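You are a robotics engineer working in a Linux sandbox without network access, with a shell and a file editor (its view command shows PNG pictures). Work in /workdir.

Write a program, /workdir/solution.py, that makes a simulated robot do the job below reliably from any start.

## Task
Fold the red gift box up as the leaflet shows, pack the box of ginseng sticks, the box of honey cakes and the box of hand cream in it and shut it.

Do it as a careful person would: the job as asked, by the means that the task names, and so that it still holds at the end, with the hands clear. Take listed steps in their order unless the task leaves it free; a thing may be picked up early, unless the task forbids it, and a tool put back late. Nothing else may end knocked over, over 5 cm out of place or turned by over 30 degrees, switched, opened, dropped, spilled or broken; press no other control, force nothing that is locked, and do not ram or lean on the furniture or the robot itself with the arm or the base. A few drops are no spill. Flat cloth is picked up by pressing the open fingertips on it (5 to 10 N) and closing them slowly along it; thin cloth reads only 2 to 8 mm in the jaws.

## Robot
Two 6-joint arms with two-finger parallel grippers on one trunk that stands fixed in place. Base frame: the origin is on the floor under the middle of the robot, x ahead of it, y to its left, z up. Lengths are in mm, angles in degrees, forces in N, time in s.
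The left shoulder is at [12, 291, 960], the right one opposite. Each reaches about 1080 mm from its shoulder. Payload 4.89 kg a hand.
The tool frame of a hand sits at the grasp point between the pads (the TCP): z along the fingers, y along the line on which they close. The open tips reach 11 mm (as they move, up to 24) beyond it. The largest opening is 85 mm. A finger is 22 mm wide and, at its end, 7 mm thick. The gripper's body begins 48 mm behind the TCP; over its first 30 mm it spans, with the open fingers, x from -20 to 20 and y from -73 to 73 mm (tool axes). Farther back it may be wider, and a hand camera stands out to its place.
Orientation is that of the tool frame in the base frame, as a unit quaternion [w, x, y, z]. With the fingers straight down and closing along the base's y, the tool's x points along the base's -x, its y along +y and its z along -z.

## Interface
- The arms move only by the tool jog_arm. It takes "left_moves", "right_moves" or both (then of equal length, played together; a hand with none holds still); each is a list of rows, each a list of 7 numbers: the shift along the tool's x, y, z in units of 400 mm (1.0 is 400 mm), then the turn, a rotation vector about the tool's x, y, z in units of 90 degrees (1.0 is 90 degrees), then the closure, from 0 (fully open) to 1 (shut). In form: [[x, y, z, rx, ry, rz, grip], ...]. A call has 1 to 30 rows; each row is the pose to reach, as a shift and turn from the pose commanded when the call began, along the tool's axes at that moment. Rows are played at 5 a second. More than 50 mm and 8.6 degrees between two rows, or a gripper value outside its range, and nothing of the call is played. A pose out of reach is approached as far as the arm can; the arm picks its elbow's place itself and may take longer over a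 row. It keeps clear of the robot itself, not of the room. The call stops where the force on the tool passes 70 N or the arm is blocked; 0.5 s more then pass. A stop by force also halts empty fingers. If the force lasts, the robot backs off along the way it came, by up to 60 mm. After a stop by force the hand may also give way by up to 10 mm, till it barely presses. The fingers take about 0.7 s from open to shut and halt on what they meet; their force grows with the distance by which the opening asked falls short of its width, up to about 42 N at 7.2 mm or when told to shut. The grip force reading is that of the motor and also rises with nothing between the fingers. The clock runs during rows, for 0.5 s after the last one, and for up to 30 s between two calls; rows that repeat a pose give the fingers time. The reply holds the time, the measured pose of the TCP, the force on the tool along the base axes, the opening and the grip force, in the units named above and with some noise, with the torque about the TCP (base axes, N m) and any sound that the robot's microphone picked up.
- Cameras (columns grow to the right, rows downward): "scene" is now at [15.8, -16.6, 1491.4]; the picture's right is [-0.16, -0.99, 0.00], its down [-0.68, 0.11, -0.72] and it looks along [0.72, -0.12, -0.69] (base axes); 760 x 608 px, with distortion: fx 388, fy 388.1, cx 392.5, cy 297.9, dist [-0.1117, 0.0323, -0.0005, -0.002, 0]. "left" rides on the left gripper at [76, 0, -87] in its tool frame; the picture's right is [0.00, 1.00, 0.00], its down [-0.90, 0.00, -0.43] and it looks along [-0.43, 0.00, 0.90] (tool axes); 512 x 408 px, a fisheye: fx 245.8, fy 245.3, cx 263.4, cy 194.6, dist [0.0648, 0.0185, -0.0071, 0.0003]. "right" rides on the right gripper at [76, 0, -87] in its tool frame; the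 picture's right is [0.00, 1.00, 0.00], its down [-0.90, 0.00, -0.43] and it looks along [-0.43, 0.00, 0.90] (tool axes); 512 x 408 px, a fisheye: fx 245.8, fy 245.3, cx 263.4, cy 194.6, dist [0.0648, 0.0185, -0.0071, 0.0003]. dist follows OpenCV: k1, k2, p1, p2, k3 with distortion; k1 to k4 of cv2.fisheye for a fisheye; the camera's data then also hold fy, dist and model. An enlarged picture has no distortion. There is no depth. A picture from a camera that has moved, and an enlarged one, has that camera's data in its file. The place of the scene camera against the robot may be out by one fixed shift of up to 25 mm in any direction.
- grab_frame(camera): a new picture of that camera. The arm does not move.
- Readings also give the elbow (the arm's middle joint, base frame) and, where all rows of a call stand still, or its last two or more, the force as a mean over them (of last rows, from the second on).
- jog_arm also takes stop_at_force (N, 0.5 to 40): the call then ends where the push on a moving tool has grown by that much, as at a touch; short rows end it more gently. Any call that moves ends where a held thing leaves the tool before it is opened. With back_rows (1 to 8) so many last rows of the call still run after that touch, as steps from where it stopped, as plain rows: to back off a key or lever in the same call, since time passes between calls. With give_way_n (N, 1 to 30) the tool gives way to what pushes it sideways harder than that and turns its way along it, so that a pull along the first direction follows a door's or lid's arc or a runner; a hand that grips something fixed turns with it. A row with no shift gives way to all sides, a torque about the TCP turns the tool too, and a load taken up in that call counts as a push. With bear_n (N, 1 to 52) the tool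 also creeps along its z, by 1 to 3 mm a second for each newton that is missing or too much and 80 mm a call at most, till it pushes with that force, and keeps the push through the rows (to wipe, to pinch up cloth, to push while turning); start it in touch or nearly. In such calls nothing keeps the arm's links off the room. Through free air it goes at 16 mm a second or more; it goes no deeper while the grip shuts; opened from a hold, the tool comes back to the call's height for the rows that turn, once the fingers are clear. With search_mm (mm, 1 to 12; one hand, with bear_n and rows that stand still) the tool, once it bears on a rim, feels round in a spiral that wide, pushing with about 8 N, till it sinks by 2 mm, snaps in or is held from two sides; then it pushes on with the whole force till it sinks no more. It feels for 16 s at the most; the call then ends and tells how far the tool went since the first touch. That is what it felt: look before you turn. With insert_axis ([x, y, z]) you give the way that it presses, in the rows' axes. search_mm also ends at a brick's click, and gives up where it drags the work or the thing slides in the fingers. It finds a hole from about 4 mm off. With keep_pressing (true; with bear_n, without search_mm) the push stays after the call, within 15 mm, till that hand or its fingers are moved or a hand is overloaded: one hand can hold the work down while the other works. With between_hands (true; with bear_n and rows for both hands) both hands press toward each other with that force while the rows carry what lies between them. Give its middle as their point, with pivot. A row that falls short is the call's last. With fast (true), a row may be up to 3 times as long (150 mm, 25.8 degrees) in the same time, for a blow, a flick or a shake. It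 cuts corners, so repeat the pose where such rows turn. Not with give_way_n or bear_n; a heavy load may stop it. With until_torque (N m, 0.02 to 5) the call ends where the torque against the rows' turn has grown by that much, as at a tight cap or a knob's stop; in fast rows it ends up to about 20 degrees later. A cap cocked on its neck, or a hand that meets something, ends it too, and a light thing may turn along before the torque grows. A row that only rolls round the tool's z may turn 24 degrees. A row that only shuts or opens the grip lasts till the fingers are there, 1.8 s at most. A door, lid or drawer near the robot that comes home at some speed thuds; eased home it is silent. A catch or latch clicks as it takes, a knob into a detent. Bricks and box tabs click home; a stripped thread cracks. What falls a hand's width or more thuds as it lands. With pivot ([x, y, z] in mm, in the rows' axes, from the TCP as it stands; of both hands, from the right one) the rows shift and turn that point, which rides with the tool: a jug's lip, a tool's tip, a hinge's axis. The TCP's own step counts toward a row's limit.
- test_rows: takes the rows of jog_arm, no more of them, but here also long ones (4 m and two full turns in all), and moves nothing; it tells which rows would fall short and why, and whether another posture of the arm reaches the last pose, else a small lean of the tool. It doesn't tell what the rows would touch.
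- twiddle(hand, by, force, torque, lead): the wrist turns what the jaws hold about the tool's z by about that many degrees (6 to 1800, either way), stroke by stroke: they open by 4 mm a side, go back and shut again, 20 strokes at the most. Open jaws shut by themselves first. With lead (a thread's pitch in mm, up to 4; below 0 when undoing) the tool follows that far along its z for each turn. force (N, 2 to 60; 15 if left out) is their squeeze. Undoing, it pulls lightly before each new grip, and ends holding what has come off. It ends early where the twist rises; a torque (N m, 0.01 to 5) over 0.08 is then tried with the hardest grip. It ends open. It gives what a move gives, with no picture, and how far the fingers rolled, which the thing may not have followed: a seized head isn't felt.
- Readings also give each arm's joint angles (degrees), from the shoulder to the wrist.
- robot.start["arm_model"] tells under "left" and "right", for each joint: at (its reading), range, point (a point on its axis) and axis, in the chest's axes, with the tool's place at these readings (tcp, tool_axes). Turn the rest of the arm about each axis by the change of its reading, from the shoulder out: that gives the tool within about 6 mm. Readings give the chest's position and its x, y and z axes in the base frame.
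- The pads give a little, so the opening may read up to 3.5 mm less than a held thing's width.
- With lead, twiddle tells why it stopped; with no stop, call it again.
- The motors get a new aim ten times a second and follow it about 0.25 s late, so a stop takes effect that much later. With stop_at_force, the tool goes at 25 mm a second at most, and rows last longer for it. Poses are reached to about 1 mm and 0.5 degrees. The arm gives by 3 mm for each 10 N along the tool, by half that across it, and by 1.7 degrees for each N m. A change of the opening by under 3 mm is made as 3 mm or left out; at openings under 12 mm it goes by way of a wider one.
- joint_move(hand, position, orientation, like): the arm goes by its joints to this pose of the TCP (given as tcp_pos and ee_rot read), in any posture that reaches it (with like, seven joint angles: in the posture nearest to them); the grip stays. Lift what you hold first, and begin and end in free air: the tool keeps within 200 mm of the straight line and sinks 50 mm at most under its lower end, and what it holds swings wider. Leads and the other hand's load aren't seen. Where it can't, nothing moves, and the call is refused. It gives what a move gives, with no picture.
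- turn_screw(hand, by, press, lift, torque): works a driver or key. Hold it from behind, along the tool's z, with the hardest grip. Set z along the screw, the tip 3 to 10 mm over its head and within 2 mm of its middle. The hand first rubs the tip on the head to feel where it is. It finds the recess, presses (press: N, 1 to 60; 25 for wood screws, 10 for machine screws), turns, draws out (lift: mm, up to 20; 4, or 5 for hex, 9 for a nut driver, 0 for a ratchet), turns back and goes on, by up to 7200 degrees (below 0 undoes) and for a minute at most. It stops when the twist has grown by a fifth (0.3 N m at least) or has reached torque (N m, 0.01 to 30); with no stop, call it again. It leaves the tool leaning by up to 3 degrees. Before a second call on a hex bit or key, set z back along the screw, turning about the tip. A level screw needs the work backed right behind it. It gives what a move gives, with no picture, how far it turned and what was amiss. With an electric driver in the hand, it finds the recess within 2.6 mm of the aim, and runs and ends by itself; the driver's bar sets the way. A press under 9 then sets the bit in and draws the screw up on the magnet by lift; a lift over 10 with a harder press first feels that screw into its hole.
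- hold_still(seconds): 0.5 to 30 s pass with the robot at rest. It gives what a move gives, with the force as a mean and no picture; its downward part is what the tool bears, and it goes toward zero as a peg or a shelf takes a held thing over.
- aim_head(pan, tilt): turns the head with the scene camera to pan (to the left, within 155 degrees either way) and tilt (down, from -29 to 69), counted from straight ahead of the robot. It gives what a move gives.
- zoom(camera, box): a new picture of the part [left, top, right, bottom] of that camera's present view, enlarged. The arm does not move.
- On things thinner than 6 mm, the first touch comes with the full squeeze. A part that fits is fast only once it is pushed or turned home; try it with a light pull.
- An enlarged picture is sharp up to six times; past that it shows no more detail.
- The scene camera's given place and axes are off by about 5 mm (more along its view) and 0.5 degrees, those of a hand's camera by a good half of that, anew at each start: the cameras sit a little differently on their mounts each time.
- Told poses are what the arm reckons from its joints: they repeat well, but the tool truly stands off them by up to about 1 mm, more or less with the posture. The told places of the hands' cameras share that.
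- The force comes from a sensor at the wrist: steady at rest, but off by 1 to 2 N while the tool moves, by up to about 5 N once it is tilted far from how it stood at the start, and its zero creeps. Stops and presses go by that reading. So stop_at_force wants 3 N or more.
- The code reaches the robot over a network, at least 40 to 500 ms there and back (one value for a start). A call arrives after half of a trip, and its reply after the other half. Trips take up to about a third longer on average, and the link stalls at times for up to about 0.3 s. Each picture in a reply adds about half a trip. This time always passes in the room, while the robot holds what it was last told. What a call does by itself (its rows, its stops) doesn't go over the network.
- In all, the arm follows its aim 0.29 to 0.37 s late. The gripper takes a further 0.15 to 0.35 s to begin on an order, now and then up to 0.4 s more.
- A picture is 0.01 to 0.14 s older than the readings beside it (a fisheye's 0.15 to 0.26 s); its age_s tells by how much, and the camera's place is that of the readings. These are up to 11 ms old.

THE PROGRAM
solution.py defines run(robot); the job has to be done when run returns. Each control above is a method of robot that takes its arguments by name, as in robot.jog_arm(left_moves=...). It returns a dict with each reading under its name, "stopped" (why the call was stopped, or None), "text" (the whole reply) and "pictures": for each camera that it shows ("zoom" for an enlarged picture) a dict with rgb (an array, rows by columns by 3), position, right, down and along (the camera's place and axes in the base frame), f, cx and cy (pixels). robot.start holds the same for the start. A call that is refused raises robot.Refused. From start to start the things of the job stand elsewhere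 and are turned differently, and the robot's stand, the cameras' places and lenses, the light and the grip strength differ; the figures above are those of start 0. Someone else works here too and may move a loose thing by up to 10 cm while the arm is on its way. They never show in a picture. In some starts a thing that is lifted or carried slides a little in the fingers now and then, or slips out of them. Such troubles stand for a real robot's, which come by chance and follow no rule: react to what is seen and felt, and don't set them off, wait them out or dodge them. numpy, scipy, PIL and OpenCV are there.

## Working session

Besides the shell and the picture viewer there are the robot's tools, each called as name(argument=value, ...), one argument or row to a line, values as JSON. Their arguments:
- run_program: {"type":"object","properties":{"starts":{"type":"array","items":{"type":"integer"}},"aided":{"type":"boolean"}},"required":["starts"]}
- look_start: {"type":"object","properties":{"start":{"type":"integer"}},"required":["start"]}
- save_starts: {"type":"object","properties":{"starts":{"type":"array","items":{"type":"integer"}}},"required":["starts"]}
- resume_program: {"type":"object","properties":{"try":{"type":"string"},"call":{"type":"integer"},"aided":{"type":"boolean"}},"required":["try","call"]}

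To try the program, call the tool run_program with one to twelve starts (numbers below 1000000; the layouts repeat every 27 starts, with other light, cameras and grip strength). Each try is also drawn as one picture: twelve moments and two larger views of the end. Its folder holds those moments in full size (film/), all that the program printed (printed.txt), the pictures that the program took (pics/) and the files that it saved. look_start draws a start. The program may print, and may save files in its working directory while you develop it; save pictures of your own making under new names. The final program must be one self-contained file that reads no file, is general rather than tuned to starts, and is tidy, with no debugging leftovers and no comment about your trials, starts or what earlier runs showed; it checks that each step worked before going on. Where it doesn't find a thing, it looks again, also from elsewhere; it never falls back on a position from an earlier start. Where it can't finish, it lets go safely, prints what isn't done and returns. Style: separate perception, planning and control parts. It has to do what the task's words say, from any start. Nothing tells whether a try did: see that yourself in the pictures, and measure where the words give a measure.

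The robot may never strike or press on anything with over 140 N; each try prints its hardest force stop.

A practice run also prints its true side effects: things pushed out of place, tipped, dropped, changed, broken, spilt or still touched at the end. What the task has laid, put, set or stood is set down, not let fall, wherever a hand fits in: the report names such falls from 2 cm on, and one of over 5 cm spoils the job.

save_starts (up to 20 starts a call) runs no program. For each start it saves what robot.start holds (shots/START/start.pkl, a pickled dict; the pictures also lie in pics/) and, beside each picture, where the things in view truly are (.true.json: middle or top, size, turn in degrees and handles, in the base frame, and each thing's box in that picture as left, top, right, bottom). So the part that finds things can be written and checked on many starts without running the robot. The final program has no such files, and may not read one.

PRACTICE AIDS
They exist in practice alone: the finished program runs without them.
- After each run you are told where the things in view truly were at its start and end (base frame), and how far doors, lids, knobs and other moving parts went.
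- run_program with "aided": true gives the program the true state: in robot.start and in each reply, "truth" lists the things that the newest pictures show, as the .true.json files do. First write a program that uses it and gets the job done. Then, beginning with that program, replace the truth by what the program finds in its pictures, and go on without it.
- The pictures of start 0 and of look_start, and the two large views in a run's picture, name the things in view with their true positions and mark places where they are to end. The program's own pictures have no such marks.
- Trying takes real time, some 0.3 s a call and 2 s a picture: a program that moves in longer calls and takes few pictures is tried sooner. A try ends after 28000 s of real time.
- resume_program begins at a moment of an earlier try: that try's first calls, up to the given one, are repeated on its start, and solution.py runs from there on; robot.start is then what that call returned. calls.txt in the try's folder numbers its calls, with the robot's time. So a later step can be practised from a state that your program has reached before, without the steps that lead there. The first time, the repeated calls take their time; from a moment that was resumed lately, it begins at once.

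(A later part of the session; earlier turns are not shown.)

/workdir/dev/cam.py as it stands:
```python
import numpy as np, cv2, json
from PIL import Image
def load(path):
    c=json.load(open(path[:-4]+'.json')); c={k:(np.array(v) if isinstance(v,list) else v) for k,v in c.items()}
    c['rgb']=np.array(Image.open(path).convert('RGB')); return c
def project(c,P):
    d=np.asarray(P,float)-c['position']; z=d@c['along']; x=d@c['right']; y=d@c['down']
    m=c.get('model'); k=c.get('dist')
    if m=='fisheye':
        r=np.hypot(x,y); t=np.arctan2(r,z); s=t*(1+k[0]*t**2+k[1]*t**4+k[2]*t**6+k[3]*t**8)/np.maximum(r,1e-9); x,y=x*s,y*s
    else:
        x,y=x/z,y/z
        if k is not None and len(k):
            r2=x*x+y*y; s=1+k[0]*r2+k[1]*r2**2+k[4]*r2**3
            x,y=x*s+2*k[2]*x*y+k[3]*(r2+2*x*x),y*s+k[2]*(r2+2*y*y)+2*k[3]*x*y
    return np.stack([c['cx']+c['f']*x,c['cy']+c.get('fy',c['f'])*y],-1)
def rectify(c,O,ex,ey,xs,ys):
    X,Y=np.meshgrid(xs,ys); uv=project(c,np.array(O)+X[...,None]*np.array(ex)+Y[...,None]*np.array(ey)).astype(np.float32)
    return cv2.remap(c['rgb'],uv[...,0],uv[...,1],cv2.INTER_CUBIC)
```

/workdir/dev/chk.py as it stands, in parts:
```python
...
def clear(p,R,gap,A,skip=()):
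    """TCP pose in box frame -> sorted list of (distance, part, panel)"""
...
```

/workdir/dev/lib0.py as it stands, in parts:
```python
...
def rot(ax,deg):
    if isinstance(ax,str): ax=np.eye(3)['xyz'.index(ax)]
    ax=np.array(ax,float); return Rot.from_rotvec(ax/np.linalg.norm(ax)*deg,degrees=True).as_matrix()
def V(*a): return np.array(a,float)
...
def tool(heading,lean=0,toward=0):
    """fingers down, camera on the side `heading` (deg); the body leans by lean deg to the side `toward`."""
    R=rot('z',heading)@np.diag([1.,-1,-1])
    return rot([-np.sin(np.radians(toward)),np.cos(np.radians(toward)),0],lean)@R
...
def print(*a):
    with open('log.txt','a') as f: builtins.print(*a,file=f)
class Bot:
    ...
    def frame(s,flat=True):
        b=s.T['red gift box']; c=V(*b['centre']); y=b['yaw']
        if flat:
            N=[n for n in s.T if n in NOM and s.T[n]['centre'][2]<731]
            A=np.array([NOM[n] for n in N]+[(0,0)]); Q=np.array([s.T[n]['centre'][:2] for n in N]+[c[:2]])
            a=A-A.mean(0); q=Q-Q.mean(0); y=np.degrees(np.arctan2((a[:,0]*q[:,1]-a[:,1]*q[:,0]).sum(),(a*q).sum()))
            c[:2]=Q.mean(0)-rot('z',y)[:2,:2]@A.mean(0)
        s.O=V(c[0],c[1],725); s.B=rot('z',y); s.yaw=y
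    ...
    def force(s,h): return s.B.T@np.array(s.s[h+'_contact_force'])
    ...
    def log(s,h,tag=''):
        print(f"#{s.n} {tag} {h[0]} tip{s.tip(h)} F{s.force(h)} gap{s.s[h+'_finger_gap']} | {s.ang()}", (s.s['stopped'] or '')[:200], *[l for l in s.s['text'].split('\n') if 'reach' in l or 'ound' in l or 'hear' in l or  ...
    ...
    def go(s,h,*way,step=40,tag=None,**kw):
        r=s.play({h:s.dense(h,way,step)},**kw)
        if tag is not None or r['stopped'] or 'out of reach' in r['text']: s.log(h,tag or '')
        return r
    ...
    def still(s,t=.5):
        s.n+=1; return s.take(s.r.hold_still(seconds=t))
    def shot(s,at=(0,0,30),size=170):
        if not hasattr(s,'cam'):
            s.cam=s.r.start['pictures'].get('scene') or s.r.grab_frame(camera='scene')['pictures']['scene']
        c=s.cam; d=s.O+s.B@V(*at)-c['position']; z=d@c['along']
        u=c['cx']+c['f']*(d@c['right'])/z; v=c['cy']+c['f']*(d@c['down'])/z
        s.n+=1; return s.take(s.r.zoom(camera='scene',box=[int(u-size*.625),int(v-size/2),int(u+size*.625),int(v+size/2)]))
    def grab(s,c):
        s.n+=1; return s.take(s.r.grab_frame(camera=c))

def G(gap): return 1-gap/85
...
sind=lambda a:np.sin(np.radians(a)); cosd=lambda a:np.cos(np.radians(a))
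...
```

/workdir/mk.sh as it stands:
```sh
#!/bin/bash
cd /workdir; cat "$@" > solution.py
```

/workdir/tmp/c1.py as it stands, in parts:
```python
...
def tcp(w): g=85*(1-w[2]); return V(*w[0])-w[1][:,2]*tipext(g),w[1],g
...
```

```bash
cd /workdir && cat runs/032_start0/log.txt | cut -c1-260 | tail -50; ls runs/032_start0 runs/032_start0/pics | head -40; cat shots/0/pics/000_scene.true.json | head -c 6000; nproc; free -g
```

```text
#8 hold l tip[-91.9  -0.9   9.9] F[-0.1 -2.8 30.3] gap54.4 | B=89 F=89 lbe=90 lfe=90 li=86 lw=1 lo=90 lt=94 rw=3 box[0. 0. 2.] y0 t0 
#12 push3.2 r tip[234.5  -0.    2.4] F[ 4.5 -2.2  1.9] gap36.4 | B=89 F=89 lbe=90 lfe=90 li=86 lw=1 lo=90 lt=94 rbe=85 box[0. 0. 2.] y0 t0 
#13 push5.1 r tip[234.1   0.1   2.3] F[ 7.7 -2.3  2.1] gap36.8 | B=89 F=89 lbe=90 lfe=90 li=86 lw=1 lo=90 lt=94 rbe=85 box[0. 0. 2.] y0 t0 
#14 lift r tip[216.3  -1.6  64.4] F[-0.3 -0.5 -0.4] gap36.0 | B=89 F=89 lbe=90 lfe=90 li=86 lw=1 lo=90 lt=94 ri=8 rw=3 ro=14 rt=9 box[0. 0. 2.] y0 t0 
#15 ramp r tip[199.   -1.2  55.4] F[-0.1 -0.5 -0.1] gap36.0 | B=89 F=89 lbe=90 lfe=90 li=86 lw=1 lo=90 lt=94 rbe=85 ri=8 ro=16 rt=9 box[0. 0. 2.] y0 t0 
#16 up45 r tip[174.   -1.  102.6] F[-0.8 -1.1 -0.8] gap36.0 | B=89 F=89 lbe=90 lfe=90 li=86 lw=1 lo=90 lt=94 ri=7 rw=3 ro=39 rt=8 box[0. 0. 3.] y0 t1 
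#17 up100 r tip[ 59.7  -1.3 132.6] F[ 1.5 -0.5  0.6] gap36.0 | B=89 F=89 lbe=90 lfe=90 li=86 lo=90 lt=94 ri=11 rw=3 ro=90 rt=14 box[0. 0. 3.] y0 t1 
#19 free r tip[229.9  -1.3 131.7] F[-1.5 -1.1  0.3] gap36.0 | B=89 F=89 lbe=90 lfe=90 li=86 lw=1 lo=90 lt=94 ri=1 rw=3 rt=1 box[0. 0. 1.] y0 t0 
#20 behind r tip[228.1   2.8  50.6] F[-1.8 -0.6  0.3] gap70.0 | B=89 F=89 lbe=90 lfe=90 li=86 lw=1 lo=90 lt=94 rbe=86 ri=1 ro=42 rt=1 box[0. 0. 2.] y0 t0 
#21 up r tip[116.4   2.3 104. ] F[ 0.4 -0.2  0. ] gap69.6 | F=89 lbe=90 lfe=90 li=86 lo=90 lt=94 rbe=90 rfe=90 ri=8 rw=3 ro=90 rt=9 box[0. 0. 2.] y0 t0 
#22 flat r tip[69.2  0.9 71.2] F[-1.1 -0.1  0.8] gap64.0 | F=89 lbe=90 lfe=90 li=86 lo=90 lt=94 rbe=90 rfe=90 ri=13 rw=3 ro=90 rt=76 box[0. 0. 1.] y0 t0 
#24 down-30 r tip[71.8  0.3 46.9] F[-1.1 -1.5  1.7] gap57.6 | lbe=90 lfe=90 li=86 lo=90 lt=94 rbe=90 rfe=90 ri=16 rw=3 ro=90 rt=100 box[0. 0. 1.] y0 t0 
#25 down-51 r tip[77.6  0.1 34.1] F[-1.  -0.2  2. ] gap43.2 | F=89 lbe=90 lfe=90 li=86 lo=90 lt=94 rbe=90 rfe=90 ri=39 ro=90 rt=100 box[0. 0. 1.] y0 t0 
#26 down-72 r tip[85.9  0.5 24.7] F[-1.1 -1.1  0.7] gap27.2 | F=89 lbe=90 lfe=90 li=86 lo=90 lt=94 rbe=90 rfe=90 ri=61 ro=90 rt=99 box[0. 0. 2.] y0 t0 stopped in row 7 (right hand): the held thing left the tool; the commanded pose is now the measured one
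#27 down-90 r tip[92.8  0.7 26.8] F[-2.9  0.3  6.8] gap14.4 | lbe=90 lfe=90 li=86 lo=90 lt=93 rbe=90 rfe=90 ri=103 rw=3 ro=90 rt=72 box[0. 0. 1.] y0 t0 
calls 28
#29 squeeze r tip[94.3  0.6 26.9] F[-0.7  0.   3.9] gap9.2 | lbe=90 lfe=90 li=86 lo=90 lt=93 rbe=90 rfe=90 ri=110 rw=3 ro=90 rt=70 box[0. 0. 2.] y0 t0 
#30 open r tip[95.5  0.1 21.2] F[-0.1 -1.4  0.5] gap40.0 | F=89 lbe=90 lfe=90 li=86 lo=90 lt=93 rbe=90 rfe=90 ri=100 ro=90 rt=79 box[0. 0. 2.] y0 t0 
#31 above r tip[95.6 -0.4 81.8] F[-0.1 -1.   0.3] gap0.0 | lbe=90 lfe=90 li=86 lo=90 lt=93 rbe=90 rfe=90 ri=100 rw=3 ro=90 rt=80 box[-1.  0.  2.] y0 t0 
#32 z77 r tip[95.3 -0.1 79.1] F[-0.  -3.  10.3] gap0.0 | lbe=90 lfe=90 li=86 lo=90 lt=93 rbe=90 rfe=90 ri=99 rw=3 ro=90 rt=80 box[-1.  0.  1.] y0 t0  heard: click, click
#33 z75 r tip[95.2 -0.1 79. ] F[-0.6 -3.5 15.1] gap0.0 | lbe=90 lfe=90 li=86 lo=90 lt=93 rbe=90 rfe=90 ri=99 rw=3 ro=90 rt=80 box[-1.  0.  1.] y0 t0 
#34 z73 r tip[95.3 -0.  79. ] F[-0.5 -4.2 17.3] gap0.0 | lbe=90 lfe=90 li=86 lo=90 lt=93 rbe=90 rfe=90 ri=99 rw=3 ro=90 rt=80 box[-1.  0.  1.] y0 t0 
#35 z71 r tip[94.4 -0.3 78.7] F[-0.2 -5.1 21.5] gap0.0 | lbe=90 lfe=90 li=86 lo=90 lt=93 rbe=90 rfe=90 ri=92 rw=3 ro=90 rt=87 box[-1.  0.  1.] y0 t0 
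#36 z69 r tip[94.3 -0.3 78.5] F[ 0.4 -5.8 26.1] gap0.0 | lbe=90 lfe=90 li=86 lo=90 lt=93 rbe=90 rfe=90 ri=90 rw=3 ro=90 rt=90 box[-1.  0.  1.] y0 t0 
#37 z67 r tip[94.2 -0.2 78.3] F[ 0.9 -6.6 30. ] gap0.0 | lbe=90 lfe=90 li=86 lo=90 lt=93 rbe=90 rfe=90 ri=89 rw=3 ro=90 rt=92 box[-1.  0.  1.] y0 t0 
#42  l tip[-219.2  -16.2  162.3] F[-0.8 -0.1  0.1] gap54.4 | lfe=90 li=86 lw=1 lo=90 lt=93 rbe=90 rfe=90 ri=88 rw=3 ro=90 rt=91 box[-1.  0.  1.] y0 t0 
runs/032_start0:
calls.txt
film
film.png
log.txt
pics
printed.txt
solution.py

runs/032_start0/pics:
195_zoom.json
195_zoom.png
196_scene.json
196_scene.png
204_scene.json
204_scene.png
219_scene.json
219_scene.png
220_zoom.json
220_zoom.png
225_zoom.json
225_zoom.png
240_zoom.json
240_zoom.png
{"time_s": 0.0, "things": [{"name": "red gift box", "centre": [716.0, -73.0, 726.0], "size": [196.0, 118.0, 3.0], "yaw": -13.0, "tilt": 0, "foot_top_z": [725.0, 728.0], "box": [333, 299, 387, 356]}, {"name": "box of ginseng sticks", "centre": [931.0, -406.0, 737.0], "size": [125.0, 54.0, 17.0], "yaw": -40.0, "tilt": 0, "foot_top_z": [729.0, 746.0], "box": [443, 245, 475, 276]}, {"name": "red gift box inside", "top": [717.0, -69.0, 728.0], "size": [152.0, 91.0], "yaw": -13.0}, {"name": "box of honey cakes", "centre": [991.0, -335.0, 737.0], "size": [110.0, 52.0, 17.0], "yaw": -40.0, "tilt": 0, "foot_top_z": [729.0, 746.0], "box": [418, 238, 448, 264]}, {"name": "box of hand cream", "centre": [1050.0, -265.0, 737.0], "size": [120.0, 42.0, 17.0], "yaw": -40.0, "tilt": 0, "foot_top_z": [729.0, 746.0], "box": [393, 230, 422, 255]}, {"name": "red gift box front wall", "centre": [695.0, -167.0, 726.0], "moves": "turns", "axis": [-0.97, 0.23, 0.0], "pivot": [703.0, -131.0, 726.0], "now": 0.0, "shut_open": [90.0, 0.0], "box": [382, 302, 413, 356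]}, {"name": "red gift box left back ear", "centre": [620.0, 47.0, 726.0], "handles": [[599.0, 48.0, 726.0]], "moves": "turns", "axis": [0.23, 0.97, 0.0], "pivot": [646.0, 43.0, 726.0], "now": 0.0, "shut_open": [90.0, 0.0], "box": [303, 351, 333, 371]}, {"name": "red gift box left lid wing", "centre": [647.0, 139.0, 726.0], "handles": [[621.0, 156.0, 726.0]], "moves": "turns", "axis": [0.23, 0.97, 0.0], "pivot": [674.0, 131.0, 726.0], "now": 0.0, "shut_open": [90.0, 0.0], "box": [262, 346, 303, 369]}, {"name": "red gift box left front ear", "centre": [577.0, -138.0, 726.0], "handles": [[558.0, -130.0, 726.0]], "moves": "turns", "axis": [0.23, 0.97, 0.0], "pivot": [602.0, -147.0, 726.0], "now": -0.0, "shut_open": [90.0, 0.0], "box": [382, 354, 412, 375]}, {"name": "red gift box left wall top", "centre": [544.0, -33.0, 726.0], "moves": "turns", "axis": [0.23, 0.97, 0.0], "pivot": [548.0, -34.0, 726.0], "now": 0.0, "shut_open": [90.0, 0.0], "box": [329, 379, 378, 384]}, {"name": "red gift box left inner wall", "centre": [505.0, -24.0, 726.0], "handles": [[476.0, -18.0, 726.0]], "moves": "turns", "axis": [0.23, 0.97, 0.0], "pivot": [541.0, -33.0, 726.0], "now": 0.0, "shut_open": [90.0, 0.0], "box": [325, 381, 377, 413]}, {"name": "red gift box left outer wall", "centre": [584.0, -43.0, 726.0], "moves": "turns", "axis": [0.23, 0.97, 0.0], "pivot": [621.0, -51.0, 726.0], "now": -0.0, "shut_open": [90.0, 0.0], "box": [327, 353, 382, 382]}, {"name": "red gift box right front ear", "centre": [813.0, -193.0, 726.0], "handles": [[834.0, -194.0, 726.0]], "moves": "turns", "axis": [-0.23, -0.97, 0.0], "pivot": [787.0, -189.0, 726.0], "now": -0.0, "shut_open": [90.0, 0.0], "box": [388, 288, 413, 302]}, {"name": "red gift box back wall", "centre": [738.0, 21.0, 726.0], "moves": "turns",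 "axis": [0.97, -0.23, 0.0], "pivot": [730.0, -16.0, 726.0], "now": -0.0, "shut_open": [90.0, 0.0], "box": [304, 298, 344, 353]}, {"name": "red gift box lid", "centre": [760.0, 113.0, 726.0], "moves": "turns", "axis": [0.97, -0.23, 0.0], "pivot": [747.0, 57.0, 726.0], "now": -0.0, "shut_open": [90.0, 0.0], "box": [259, 299, 317, 349]}, {"name": "red gift box tuck flap", "centre": [780.0, 202.0, 726.0], "handles": [[786.0, 228.0, 726.0]], "moves": "turns", "axis": [0.97, -0.23, 0.0], "pivot": [772.0, 169.0, 726.0], "now": -0.0, "shut_open": [90.0, 0.0], "box": [237, 299, 278, 346]}]}2
               total        used        free      shared  buff/cache   available
Mem:               3           0           3           0           0           3
Swap:              0           0           0
```

View /workdir/runs/032_start0/pics/240_zoom.png

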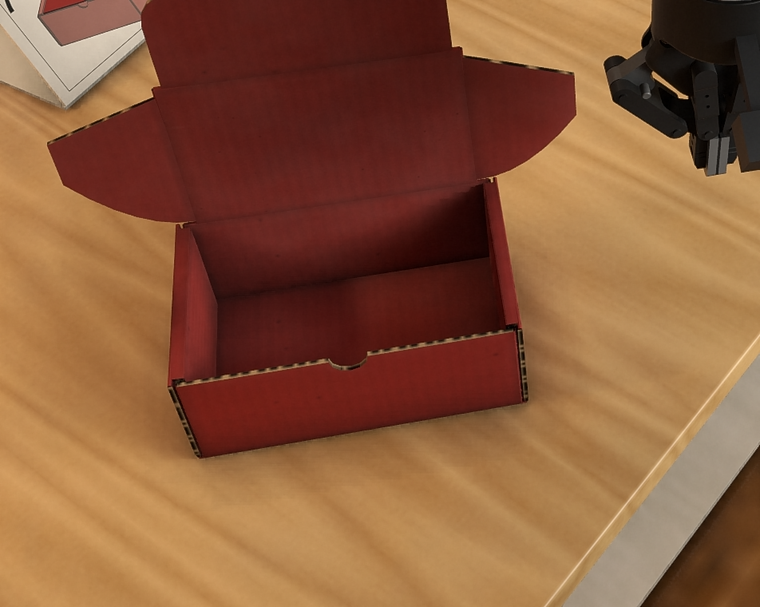

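View /workdir/start0/pics/000_scene.png

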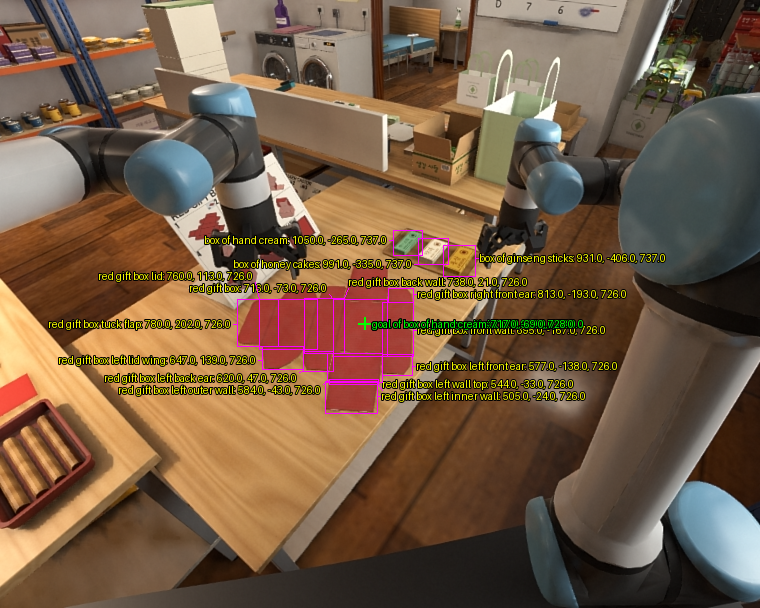

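```bash
cd /workdir
cat > tmp/p1.py <<'EOF'
import sys; sys.path.insert(0,'tmp')
from c1 import *
import json,glob
for n in range(27):
    st=pickle.load(open(f'shots/{n}/start.pkl','rb')); k=Kin(st['arm_model']['right'],st['chest position'])
    T={t['name']:t for t in json.load(open(f'shots/{n}/pics/000_scene.true.json'))['things']}
    o=f'{n:2d} '
    for nm in('box of ginseng sticks','box of honey cakes','box of hand cream'):
        t=T.get(nm)
        if not t: o+=' -- '; continue
        c=V(*t['centre']); y=t['yaw']; p=c-rot('z',y)@V(t['size'][0]/2-25,0,0)
        for ph in range(0,70,5):
            R=tool(y,ph,y+180); q=k.at.copy(); p0,R0,_,_=k.fk(q); rv=Rot.from_matrix(R0.T@R).as_rotvec()
            for j in range(1,9): q,e=k.ik(p0+(p-p0)*j/8,R0@Rot.from_rotvec(rv*j/8).as_matrix(),q,40)
            if e<1 and q[2]>20: break
        o+=f'| {c[:2]} y{y:.0f} ph{ph} q{q.round().astype(int)} '
    print(o)
EOF
python3 tmp/p1.py
```

```text
 0 | [ 931. -406.] y-40 ph0 q[  -7   63   53  116   90 -147] | [ 991. -335.] y-40 ph0 q[  -2   79   20   99   90 -142] | [1050. -265.] y-40 ph35 q[   9   83   24  132  116 -137] 
 1 | [ 931. -428.] y-40 ph0 q[  -8   63   53  116   90 -148] | [ 990. -358.] y-40 ph0 q[  -3   78   23  101   90 -143] | [1049. -287.] y-40 ph30 q[   6   82   24  128  111 -138] 
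 2 | [ 954. -453.] y-36 ph0 q[ -10   67   46  112   90 -154] | [1008. -378.] y-36 ph5 q[  -4   78   24  106   93 -148] | [1062. -304.] y-36 ph30 q[   5   83   23  130  109 -143] 
 3 | [ 903. -438.] y-51 ph0 q[  -9   60   60  120   90 -138] | [ 974. -380.] y-51 ph0 q[  -5   74   31  105   90 -134] | [1045. -321.] y-51 ph40 q[   7   85   22  131  123 -129] 
 4 | [ 932. -472.] y-43 ph0 q[ -11   64   52  116   90 -148] | [ 994. -404.] y-43 ph0 q[  -6   78   21  100   90 -143] | [1057. -336.] y-43 ph30 q[   4   83   22  127  111 -137] 
 5 | [ 966. -414.] y-29 ph0 q[  -7   69   42  110   90 -158] | [1010. -333.] y-29 ph5 q[  -1   79   21  105   92 -152] | [1054. -252.] y-29 ph25 q[   7   82   22  125  104 -147] 
 6 | [ 944. -423.] y-29 ph0 q[  -8   65   50  115   90 -159] | [ 988. -343.] y-29 ph0 q[  -3   76   26  102   90 -154] | [1032. -262.] y-29 ph15 q[   5   80   22  115   98 -147] 
 7 | [ 951. -442.] y-45 ph0 q[  -9   67   45  112   90 -144] | [1016. -377.] y-45 ph10 q[  -3   79   23  109   97 -138] | [1081. -311.] y-45 ph65 q[  10  112    2  143  138 -149] 
 8 | [ 961. -430.] y-44 ph0 q[  -8   69   42  110   90 -144] | [1026. -364.] y-44 ph15 q[  -1   79   24  114  100 -138] | [1090. -298.] y-44 ph65 q[  11  112    2  141  138 -149] 
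 9 | [ 939. -398.] y-55 ph0 q[  -5   66   47  113   90 -130] | [1015. -346.] y-55 ph20 q[   2   79   25  115  107 -125] | [1091. -294.] y-55 ph65 q[  12  112    2  115  147 -135] 
10 | [ 962. -438.] y-26 ph0 q[  -9   68   44  111   90 -163] | [1001. -355.] y-26 ph5 q[  -3   75   30  109   92 -157] | [1041. -272.] y-26 ph20 q[   4   78   28  124  100 -151] 
11 | [ 961. -424.] y-41 ph0 q[  -7   68   42  111   90 -146] | [1022. -355.] y-41 ph15 q[  -1   77   28  117  100 -141] | [1083. -286.] y-41 ph65 q[  11  112    2  147  136 -151] 
12 | [ 947. -392.] y-37 ph0 q[  -6   66   47  113   90 -149] | [1002. -319.] y-37 ph5 q[   0   78   23  105   93 -143] | [1058. -246.] y-37 ph40 q[  10   85   22  138  118 -140] 
13 | [ 979. -481.] y-26 ph0 q[ -12   71   36  108   90 -166] | [1019. -398.] y-26 ph5 q[  -6   80   20  104   92 -160] | [1059. -315.] y-26 ph20 q[   1   81   22  121   99 -154] 
14 | [ 971. -412.] y-34 ph0 q[  -7   70   39  109   90 -153] | [1022. -336.] y-34 ph10 q[  -1   79   22  110   95 -147] | [1074. -260.] y-34 ph45 q[   9   88   21  145  119 -146] 
15 | [ 931. -417.] y-58 ph0 q[  -7   65   50  114   90 -129] | [1008. -367.] y-58 ph15 q[   0   79   24  111  103 -123] | [1086. -318.] y-58 ph65 q[  11  112    2  114  148 -132] 
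16 | [ 951. -398.] y-48 ph0 q[  -6   67   44  112   90 -138] | [1020. -337.] y-48 ph15 q[   1   80   22  112  101 -132] | [1088. -275.] y-48 ph65 q[  13  112    2  130  142 -143] 
17 | [ 950. -396.] y-52 ph0 q[  -5   68   44  111   90 -133] | [1023. -340.] y-52 ph20 q[   2   80   22  115  106 -127] | [1095. -283.] y-52 ph65 q[  13  112    2  119  145 -138] 
18 | [ 995. -445.] y-33 ph0 q[  -9   75   27  103   90 -156] | [1045. -367.] y-33 ph20 q[  -1   78   28  124  100 -150] | [1095. -290.] y-33 ph65 q[   9   97   17  170  128 -159] 
19 | [ 962. -452.] y-43 ph0 q[  -9   69   41  110   90 -146] | [1025. -385.] y-43 ph15 q[  -2   78   27  116  100 -140] | [1087. -317.] y-43 ph65 q[   9  112    2  146  136 -151] 
20 | [ 909. -428.] y-56 ph0 q[  -8   61   57  118   90 -132] | [ 985. -376.] y-56 ph0 q[  -4   78   23  100   90 -128] | [1061. -324.] y-56 ph65 q[  11  112    2  129  146 -135] 
21 | [ 951. -425.] y-47 ph0 q[  -7   67   45  112   90 -140] | [1019. -363.] y-47 ph15 q[  -1   78   26  114  101 -135] | [1087. -300.] y-47 ph65 q[  11  112    2  137  140 -146] 
22 | [ 991. -467.] y-27 ph0 q[ -10   74   30  104   90 -163] | [1033. -385.] y-27 ph10 q[  -4   80   22  111   94 -158] | [1075. -304.] y-27 ph30 q[   3   82   25  133  105 -153] 
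23 | [ 944. -451.] y-34 ph0 q[ -10   65   49  114   90 -156] | [ 996. -375.] y-34 ph0 q[  -5   79   21  100   90 -151] | [1048. -299.] y-34 ph20 q[   3   82   21  118  102 -144] 
24 | [ 960. -410.] y-35 ph0 q[  -7   68   43  111   90 -152] | [1013. -334.] y-35 ph10 q[   0   77   27  112   96 -146] | [1065. -259.] y-35 ph40 q[   9   85   24  140  117 -143] 
25 | [ 959. -400.] y-39 ph0 q[  -6   68   43  111   90 -147] | [1017. -329.] y-39 ph10 q[   0   79   22  109   96 -141] | [1075. -258.] y-39 ph65 q[  13  104    2  157  135 -152] 
26 | [ 933. -454.] y-43 ph0 q[ -10   64   52  116   90 -147] | [ 996. -387.] y-43 ph5 q[  -4   75   29  108   93 -141] | [1059. -319.] y-43 ph35 q[   6   84   23  132  115 -137] 
```

```bash
cd /workdir && cat > tmp/p2.py <<'EOF'
import sys; sys.path.insert(0,'dev')
from cam import *
import glob
ims=[]
for n in (0,3,7,9,13,15,17,18):
    c=load(f'shots/{n}/pics/000_scene.png')
    im=rectify(c,(0,0,729),(0,-1,0),(-1,0,0),np.arange(130,630,1.6),np.arange(-1230,-780,1.6)); ims.append(im)
Image.fromarray(np.vstack([np.hstack(ims[:4]),np.hstack(ims[4:])])).save('tmp/s.jpg',quality=88)
EOF
python3 tmp/p2.py; ls runs/*/pics/*right* | head -30; cat shots/0/pics/000_right.true.json | head -c 1500
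```

```text
runs/003_start0/pics/000_right.json
runs/003_start0/pics/000_right.png
runs/004_start0/pics/000_right.json
runs/004_start0/pics/000_right.png
runs/005_start0/pics/000_right.json
runs/005_start0/pics/000_right.png
runs/006_start0/pics/000_right.json
runs/006_start0/pics/000_right.png
runs/007_start0/pics/000_right.json
runs/007_start0/pics/000_right.png
runs/008_start0/pics/000_right.json
runs/008_start0/pics/000_right.png
runs/009_start0/pics/000_right.json
runs/009_start0/pics/000_right.png
runs/010_start0/pics/000_right.json
runs/010_start0/pics/000_right.png
runs/011_start0/pics/000_right.json
runs/011_start0/pics/000_right.png
runs/012_start0/pics/000_right.json
runs/012_start0/pics/000_right.png
runs/013_start0/pics/000_right.json
runs/013_start0/pics/000_right.png
runs/013_start0/pics/005_right.json
runs/013_start0/pics/005_right.png
runs/013_start0/pics/022_right.json
runs/013_start0/pics/022_right.png
runs/014_start0/pics/000_right.json
runs/014_start0/pics/000_right.png
runs/015_start0/pics/000_right.json
runs/015_start0/pics/000_right.png
{"time_s": 0.0, "things": [{"name": "red gift box", "centre": [716.0, -73.0, 726.0], "size": [196.0, 118.0, 3.0], "yaw": -13.0, "tilt": 0, "foot_top_z": [725.0, 728.0], "box": [398, 130, 491, 250]}, {"name": "box of ginseng sticks", "centre": [931.0, -406.0, 737.0], "size": [125.0, 54.0, 17.0], "yaw": -40.0, "tilt": 0, "foot_top_z": [729.0, 746.0], "box": [228, 273, 293, 323]}, {"name": "red gift box inside", "top": [717.0, -69.0, 728.0], "size": [152.0, 91.0], "yaw": -13.0}, {"name": "box of honey cakes", "centre": [991.0, -335.0, 737.0], "size": [110.0, 52.0, 17.0], "yaw": -40.0, "tilt": 0, "foot_top_z": [729.0, 746.0], "box": [267, 297, 322, 335]}, {"name": "box of hand cream", "centre": [1050.0, -265.0, 737.0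], "size": [120.0, 42.0, 17.0], "yaw": -40.0, "tilt": 0, "foot_top_z": [729.0, 746.0], "box": [307, 312, 350, 341]}, {"name": "red gift box front wall", "centre": [695.0, -167.0, 726.0], "moves": "turns", "axis": [-0.97, 0.23, 0.0], "pivot": [703.0, -131.0, 726.0], "now": 0.0, "shut_open": [90.0, 0.0], "box": [363, 117, 449, 239]}, {"name": "red gift box left back ear", "centre": [620.0, 47.0, 726.0], "handles": [[599.0, 48.0, 726.0]], "moves": "turns", "axis": [0.23, 0.97, 0.0], "pivot": [646.0, 43.0, 726.0], "now": 0.0, "shut_open": [90.0, 0.0], "box": [489, 127, 521, 168]}, {"name": "red gift box left lid wing", "centre": [647.0, 139.0, 726.0], "handles": [[621.0, 156.0, 726.0]], "moves": "turns", "axis": [0.23, 0.97, 0.0], "pivot": [674.0, 131.0, 726.0], "now": 0.
```

View /workdir/tmp/s.jpg

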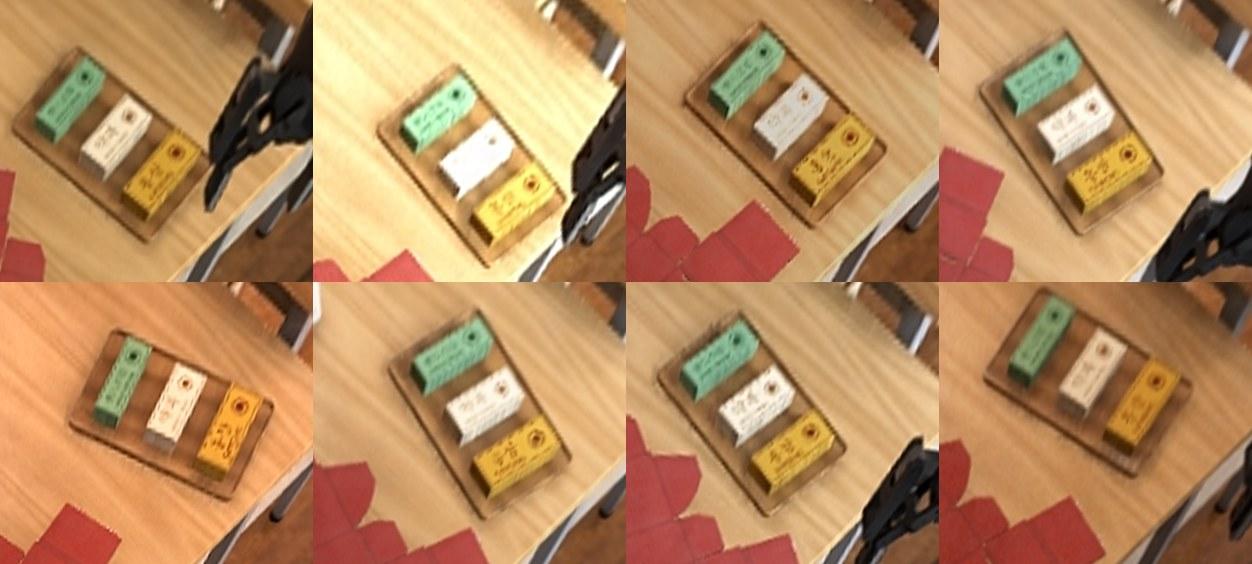

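```bash
cd /workdir && cat > tmp/p3.py <<'EOF'
import sys; sys.path.insert(0,'tmp')
from c1 import *
import json,glob
def ok(k,p,R):
    q=V(0,75,30,115,100,-140)
    q,e=k.ik(p,R,q,60); return e<1 and q[2]>16,q
for n in range(27):
    st=pickle.load(open(f'shots/{n}/start.pkl','rb')); k=Kin(st['arm_model']['right'],st['chest position'])
    T={t['name']:t for t in json.load(open(f'shots/{n}/pics/000_scene.true.json'))['things']}
    t=T['box of hand cream']; c=V(*t['centre']); y=t['yaw']; p=c-rot('z',y)@V(t['size'][0]/2-20,0,0); o=f'{n:2d} {c[:2]} y{y:.0f}'
    for ph in (20,30,40):
        for d in range(0,65,5):
            if ok(k,p,tool(y+d,ph,y+d+180))[0]: break
        for r in range(0,65,3):
            if ok(k,p,rot(rot('z',y)[:,0],-r)@tool(y,ph,y+180))[0]: break
        for r2 in range(0,65,3):
            if ok(k,p,rot(rot('z',y)[:,0],r2)@tool(y,ph,y+180))[0]: break
        o+=f' | ph{ph} dyaw {d} roll {r} {r2}'
    print(o, st['chest position'], st['arm_model']['right']['point'][0])
EOF
python3 tmp/p3.py
```

```text
 0 [1050. -265.] y-40 | ph20 dyaw 15 roll 63 6 | ph30 dyaw 0 roll 0 0 | ph40 dyaw 0 roll 0 0 [0.1, 0.1, 960.1] [60.0, -420.0, 0.0]
 1 [1049. -287.] y-40 | ph20 dyaw 5 roll 63 3 | ph30 dyaw 0 roll 0 0 | ph40 dyaw 0 roll 0 0 [0.1, 0.0, 960.1] [60.0, -420.0, 0.0]
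 2 [1062. -304.] y-36 | ph20 dyaw 10 roll 63 3 | ph30 dyaw 0 roll 0 0 | ph40 dyaw 0 roll 0 0 [0.2, 0.1, 960.1] [60.0, -420.0, 0.0]
 3 [1045. -321.] y-51 | ph20 dyaw 15 roll 63 6 | ph30 dyaw 0 roll 0 0 | ph40 dyaw 0 roll 0 0 [-0.0, 0.1, 960.0] [60.0, -420.0, 0.0]
 4 [1057. -336.] y-43 | ph20 dyaw 10 roll 63 3 | ph30 dyaw 0 roll 0 0 | ph40 dyaw 0 roll 0 0 [-0.1, -0.0, 960.0] [60.0, -420.0, 0.0]
 5 [1054. -252.] y-29 | ph20 dyaw 5 roll 63 3 | ph30 dyaw 0 roll 0 0 | ph40 dyaw 0 roll 0 0 [-0.2, -0.1, 960.1] [60.0, -420.0, 0.0]
 6 [1032. -262.] y-29 | ph20 dyaw 0 roll 0 0 | ph30 dyaw 0 roll 0 0 | ph40 dyaw 0 roll 0 0 [-0.1, 0.1, 960.0] [60.0, -420.0, 0.0]
 7 [1081. -311.] y-45 | ph20 dyaw 60 roll 63 15 | ph30 dyaw 20 roll 63 9 | ph40 dyaw 10 roll 63 9 [-0.0, -0.0, 960.1] [60.0, -420.0, 0.0]
 8 [1090. -298.] y-44 | ph20 dyaw 60 roll 63 18 | ph30 dyaw 30 roll 63 15 | ph40 dyaw 15 roll 63 12 [-0.1, 0.1, 960.1] [60.0, -420.0, 0.0]
 9 [1091. -294.] y-55 | ph20 dyaw 60 roll 63 24 | ph30 dyaw 60 roll 63 24 | ph40 dyaw 35 roll 63 27 [-0.1, 0.1, 959.9] [60.0, -420.0, 0.0]
10 [1041. -272.] y-26 | ph20 dyaw 0 roll 0 0 | ph30 dyaw 0 roll 0 0 | ph40 dyaw 0 roll 0 0 [-0.1, 0.0, 960.0] [60.0, -420.0, 0.0]
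11 [1083. -286.] y-41 | ph20 dyaw 60 roll 63 15 | ph30 dyaw 20 roll 63 12 | ph40 dyaw 10 roll 63 6 [0.0, 0.1, 960.1] [60.0, -420.0, 0.0]
12 [1058. -246.] y-37 | ph20 dyaw 25 roll 63 9 | ph30 dyaw 5 roll 63 3 | ph40 dyaw 0 roll 0 0 [0.0, 0.1, 960.0] [60.0, -420.0, 0.0]
13 [1059. -315.] y-26 | ph20 dyaw 0 roll 0 0 | ph30 dyaw 0 roll 0 0 | ph40 dyaw 0 roll 0 0 [-0.1, 0.0, 960.1] [60.0, -420.0, 0.0]
14 [1074. -260.] y-34 | ph20 dyaw 60 roll 63 12 | ph30 dyaw 5 roll 63 3 | ph40 dyaw 0 roll 0 0 [-0.1, -0.0, 960.1] [60.0, -420.0, 0.0]
15 [1086. -318.] y-58 | ph20 dyaw 60 roll 63 24 | ph30 dyaw 45 roll 63 21 | ph40 dyaw 30 roll 63 24 [-0.0, -0.0, 960.1] [60.0, -420.0, 0.0]
16 [1088. -275.] y-48 | ph20 dyaw 60 roll 63 21 | ph30 dyaw 40 roll 63 18 | ph40 dyaw 25 roll 63 18 [0.1, -0.0, 959.9] [60.0, -420.0, 0.0]
17 [1095. -283.] y-52 | ph20 dyaw 60 roll 63 27 | ph30 dyaw 60 roll 63 24 | ph40 dyaw 35 roll 63 27 [0.2, -0.2, 960.0] [60.0, -420.0, 0.0]
18 [1095. -290.] y-33 | ph20 dyaw 60 roll 63 18 | ph30 dyaw 20 roll 63 9 | ph40 dyaw 5 roll 63 3 [0.0, 0.1, 960.0] [60.0, -420.0, 0.0]
19 [1087. -317.] y-43 | ph20 dyaw 60 roll 63 15 | ph30 dyaw 20 roll 63 12 | ph40 dyaw 10 roll 63 9 [-0.1, 0.1, 960.2] [60.0, -420.0, 0.0]
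20 [1061. -324.] y-56 | ph20 dyaw 40 roll 63 12 | ph30 dyaw 20 roll 63 9 | ph40 dyaw 10 roll 63 9 [-0.2, 0.0, 959.9] [60.0, -420.0, 0.0]
21 [1087. -300.] y-47 | ph20 dyaw 60 roll 63 18 | ph30 dyaw 30 roll 63 15 | ph40 dyaw 20 roll 63 15 [0.0, -0.1, 960.0] [60.0, -420.0, 0.0]
22 [1075. -304.] y-27 | ph20 dyaw 15 roll 63 6 | ph30 dyaw 0 roll 0 0 | ph40 dyaw 0 roll 0 0 [-0.1, 0.0, 960.1] [60.0, -420.0, 0.0]
23 [1048. -299.] y-34 | ph20 dyaw 0 roll 0 0 | ph30 dyaw 0 roll 0 0 | ph40 dyaw 0 roll 0 0 [0.0, -0.1, 959.9] [60.0, -420.0, 0.0]
24 [1065. -259.] y-35 | ph20 dyaw 25 roll 63 9 | ph30 dyaw 0 roll 0 0 | ph40 dyaw 0 roll 0 0 [0.1, -0.1, 960.0] [60.0, -420.0, 0.0]
25 [1075. -258.] y-39 | ph20 dyaw 60 roll 63 15 | ph30 dyaw 15 roll 63 9 | ph40 dyaw 5 roll 63 6 [0.1, -0.0, 960.1] [60.0, -420.0, 0.0]
26 [1059. -319.] y-43 | ph20 dyaw 15 roll 63 6 | ph30 dyaw 0 roll 0 0 | ph40 dyaw 0 roll 0 0 [0.1, -0.0, 960.0] [60.0, -420.0, 0.0]
```

```bash
cd /workdir && cat > tmp/p4.py <<'EOF'
import sys; sys.path.insert(0,'tmp')
from c1 import *
A=dict(F=90,B=89,L=0,lbe=90,lfe=90,rbe=90,rfe=90,lo=90,ro=90,lt=90,rt=90,li=90,ri=90)
for gap in (60,48):
  for ph in (0,15,30):
    for z in (28,32,36,40,45,55):
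        best=[]
        for ro in (0,3,5,7,9,12):
            for y in (-6,-4,-2,0,2,4):
                R=rot('x',ro)@tool(0,ph,180); p,R,g=tcp((V(-25,y,z),R,G(gap)))
                c=clear(p,R,g,A)[0]; best.append((c[0],ro,y,c[1:]))
        print(gap,ph,z,max(best))
EOF
python3 tmp/p4.py
```

```text
60 0 28 (0.0, 12, 4, ('fol', 'F'))
60 0 32 (1.0, 5, -6, ('fol', 'F'))
60 0 36 (1.5, 3, -6, ('fol', 'F'))
60 0 40 (2.0, 7, -4, ('fol', 'F'))
60 0 45 (3.1, 5, -4, ('fol', 'F'))
60 0 55 (5.9, 12, 4, ('fol', 'F'))
60 15 28 (0.0, 12, 4, ('fol', 'F'))
60 15 32 (0.0, 12, 4, ('fol', 'F'))
60 15 36 (0.2, 5, -6, ('fol', 'F'))
60 15 40 (1.4, 3, -6, ('fol', 'F'))
60 15 45 (2.0, 3, -6, ('fol', 'F'))
60 15 55 (5.4, 9, 0, ('fol', 'F'))
60 30 28 (0.0, 12, 4, ('fol', 'F'))
60 30 32 (0.0, 12, 4, ('fol', 'F'))
60 30 36 (0.0, 12, 4, ('fol', 'F'))
60 30 40 (0.0, 12, 4, ('fol', 'F'))
60 30 45 (0.0, 12, 4, ('fol', 'F'))
60 30 55 (2.6, 5, -4, ('link', 'L'))
48 0 28 (0.6, 3, -4, ('fol', 'F'))
48 0 32 (1.1, 5, -2, ('fol', 'F'))
48 0 36 (2.8, 7, 0, ('fol', 'F'))
48 0 40 (4.3, 9, 4, ('link', 'L'))
48 0 45 (5.8, 9, 2, ('fol', 'F'))
48 0 55 (9.5, 12, 4, ('fol', 'F'))
48 15 28 (0.0, 12, 4, ('fol', 'F'))
48 15 32 (0.1, 3, -4, ('link', 'F'))
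48 15 36 (0.6, 5, -4, ('fol', 'F'))
48 15 40 (2.0, 5, -2, ('link', 'L'))
48 15 45 (4.3, 9, 2, ('fol', 'F'))
48 15 55 (8.0, 12, 4, ('fol', 'F'))
48 30 28 (0.0, 12, 4, ('fol', 'F'))
48 30 32 (0.0, 12, 4, ('fol', 'F'))
48 30 36 (0.0, 12, 4, ('fol', 'F'))
48 30 40 (0.0, 12, 4, ('link', 'F'))
48 30 45 (1.2, 5, -4, ('fol', 'F'))
48 30 55 (4.9, 5, -6, ('fol', 'F'))
```

```bash
cd /workdir && cat >> dev/lib0.py <<'EOF'
ITEMS=[('box of ginseng sticks',125,54),('box of honey cakes',110,52),('box of hand cream',120,42)]
def tobox(b,p): return b.B.T@(V(*p)-b.O)
def items(b): print('  items',*[f"{n[7:12]}{tobox(b,b.T[n]['centre'])} y{b.T[n]['yaw']-b.yaw:.0f} t{b.T[n]['tilt']}" for n,_,_ in ITEMS if n in b.T])
def pack(b,i,ph,a=16,hi=6):
    n,L,W=ITEMS[i]; h='right'; t=b.T[n]; c=tobox(b,t['centre']); y=t['yaw']-b.yaw
    R=tool(y,ph,y+180); p=c-rot('z',y)@V(L/2-a,0,0); p[2]=4+hi+11*sind(ph)*.5
    b.go(h,((300,0,150),tool(0,ph,180),G(W+22)),(p+V(0,0,90)-rot('z',y)@V(40,0,0),R)); b.grab('right')
    b.go(h,(p+V(0,0,25),R)); b.go(h,(p,R),step=8,tag='at'); f0=b.force(h)
    b.go(h,(p,R,G(W-8))); b.cmd[h]=b.cmd[h]; b.still(.6); b.log(h,'grip'); items(b)
    b.go(h,(p+V(0,0,15),R),step=8); b.go(h,(p+V(0,0,50)-rot('z',y)@V(30,0,0),R)); b.still(.5); b.log(h,'lift'); b.grab('right'); items(b)
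    floor=3+17*i; over=p[2]-4; arm=L-a; zt=43
    be=max(np.degrees(np.arcsin(max(0,zt-floor-over-4)/arm)),ph-18,0); zt=floor+1+over*cosd(be)+arm*sind(be)+2.3
    R2=rot('x',5)@tool(0,ph-be,180); q=V(-L/2+a,-4,zt); print('beta',be,zt)
    b.go(h,((300,0,60),tool(0,ph,180)),((190,-10,115),rot('x',5)@tool(0,ph,180)),((q[0]+30,-10,115),None),(q+V(0,-7,80),R2)); b.grab('right'); items(b)
    b.go(h,(q+V(0,-1.7,20),R2),step=15,tag='near'); b.go(h,(q,R2),step=5,tag='down'); b.shot((0,0,50),160); items(b)
    b.go(h,(q,R2,G(W+6))); b.still(.6); b.log(h,'open')
    b.go(h,(q-R2[:,2]*100,R2),step=20); b.grab('right'); items(b)
EOF
cat > dev/e8.py <<'EOF'
def run(robot):
    b=Bot(robot); b.grab('scene'); b.frame(False); b.go('left',((-300,-60,200),None))
    for i,ph in enumerate((18,14,36)):
        b.go('right',((260,-20,170),None)); b.grab('scene'); items(b); b.frame(False); pack(b,i,ph)
    b.go('right',((220,-20,150),tool(-90))); b.shot((0,0,50),160); items(b); b.log('right')
EOF
./mk.sh dev/lib0.py dev/e8.py
```

```text
(no output)
```

resume_program(
  try="032_start0",
  call=196,
  aided=true,
)

```text
start 0: the program crashed; ended at 492 s after 26 calls; force stops 0; side effects: none; picture: runs/033_start0/film.png
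truly, at the start (base frame, mm): red gift box middle [716.0, -73.0, 726.0], turned -13.0 degrees; box of ginseng sticks middle [931.0, -406.0, 737.0], turned -40.0 degrees; red gift box inside top [717.0, -69.0, 728.0], turned -13.0 degrees; box of honey cakes middle [991.0, -335.0, 737.0], turned -40.0 degrees; box of hand cream middle [1050.0, -265.0, 737.0], turned -40.0 degrees; red gift box front wall middle [695.0, -167.0, 726.0], turned to 0.0 degrees (shut 90.0, open 0.0); red gift box left back ear middle [620.0, 47.0, 726.0], turned to 0.0 degrees (shut 90.0, open 0.0); red gift box left lid wing middle [647.0, 139.0, 726.0], turned to 0.0 degrees (shut 90.0, open 0.0); red gift box left front ear middle [577.0, -138.0, 726.0], turned to -0.0 degrees (shut 90.0, open 0.0); red gift box left wall top middle [544.0, -33.0, 726.0], turned to 0.0 degrees (shut 90.0, open 0.0); red gift box left inner wall middle [505.0, -24.0, 726.0], turned to 0.0 degrees (shut 90.0, open 0.0); red gift box left outer wall middle [584.0, -43.0, 726.0], turned to -0.0 degrees (shut 90.0, open 0.0); red gift box right front ear middle [813.0, -193.0, 726.0], turned to -0.0 degrees (shut 90.0, open 0.0); red gift box back wall middle [738.0, 21.0, 726.0], turned to -0.0 degrees (shut 90.0, open 0.0); red gift box lid middle [760.0, 113.0, 726.0], turned to -0.0 degrees (shut 90.0, open 0.0); red gift box tuck flap middle [780.0, 202.0, 726.0], turned to -0.0 degrees (shut 90.0, open 0.0)
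truly, at the end (base frame, mm): red gift box middle [580.0, 60.0, 726.0], turned -88.0 degrees; box of ginseng sticks middle [578.0, 65.0, 736.0], turned -86.0 degrees; red gift box inside top [584.0, 60.0, 728.0], turned -88.0 degrees; box of honey cakes middle [991.0, -335.0, 737.0], turned -40.0 degrees; box of hand cream middle [1050.0, -265.0, 737.0], turned -40.0 degrees; red gift box right lid wing middle [642.0, -54.0, 859.0], turned to 2.8 degrees (shut 90.0, open 0.0); red gift box right wall top middle [583.0, -36.0, 801.0], turned to 91.1 degrees (shut 90.0, open 0.0); red gift box right outer wall middle [583.0, -39.0, 764.0], turned to 89.6 degrees (shut 90.0, open 0.0); red gift box right front ear middle [550.0, -36.0, 763.0], turned to 89.5 degrees (shut 90.0, open 0.0); red gift box right inner wall middle [583.0, -32.0, 764.0], turned to 88.4 degrees (shut 90.0, open 0.0); red gift box right back ear middle [616.0, -34.0, 763.0], turned to 89.5 degrees (shut 90.0, open 0.0); red gift box left lid wing middle [636.0, 176.0, 859.0], turned to 0.8 degrees (shut 90.0, open 0.0); red gift box left wall top middle [577.0, 155.0, 801.0], turned to 93.4 degrees (shut 90.0, open 0.0); red gift box tuck flap middle [641.0, 61.0, 950.0], turned to -0.0 degrees (shut 90.0, open 0.0); red gift box left front ear middle [544.0, 154.0, 763.0], turned to 89.5 degrees (shut 90.0, open 0.0); red gift box lid middle [640.0, 61.0, 859.0], turned to 0.1 degrees (shut 90.0, open 0.0)
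truly, parts that move: red gift box front wall turns from 90 (shut) to 0 (open) degrees: 0 at the start, 0 to 89.3 on the way, 89.3 at the end; red gift box left back ear turns from 90 (shut) to 0 (open) degrees: 0 at the start, 0 to 90 on the way, 89.5 at the end; red gift box left lid wing turns from 90 (shut) to 0 (open) degrees: 0 at the start, 0 to 0.8 on the way, 0.8 at the end; red gift box left front ear turns from 90 (shut) to 0 (open) degrees: -0 at the start, -0 to 90 on the way, 89.5 at the end; red gift box left wall top turns from 90 (shut) to 0 (open) degrees: 0 at the start, 0 to 94.2 on the way, 93.4 at the end; red gift box left inner wall turns from 90 (shut) to 0 (open) degrees: 0 at the start, 0 to 98.7 on the way, 86.1 at the end; red gift box left outer wall turns from 90 (shut) to 0 (open) degrees: -0 at the start, -0 to 90.3 on the way, 89.6 at the end; red gift box right front ear turns from 90 (shut) to 0 (open) degrees: -0 at the start, -0 to 90 on the way, 89.5 at the end
Traceback (most recent call last):
  File "solution.py", line 392, in run
    b.go('right',((260,-20,170),None)); b.grab('scene'); items(b); b.frame(False); pack(b,i,ph)
                                                                                   ~~~~^^^^^^^^
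  File "solution.py", line 376, in pack
    n,L,W=ITEMS[i]; h='right'; t=b.T[n]; c=tobox(b,t['centre']); y=t['yaw']-b.yaw
                                 ~~~^^^
KeyError: 'box of honey cakes'
```

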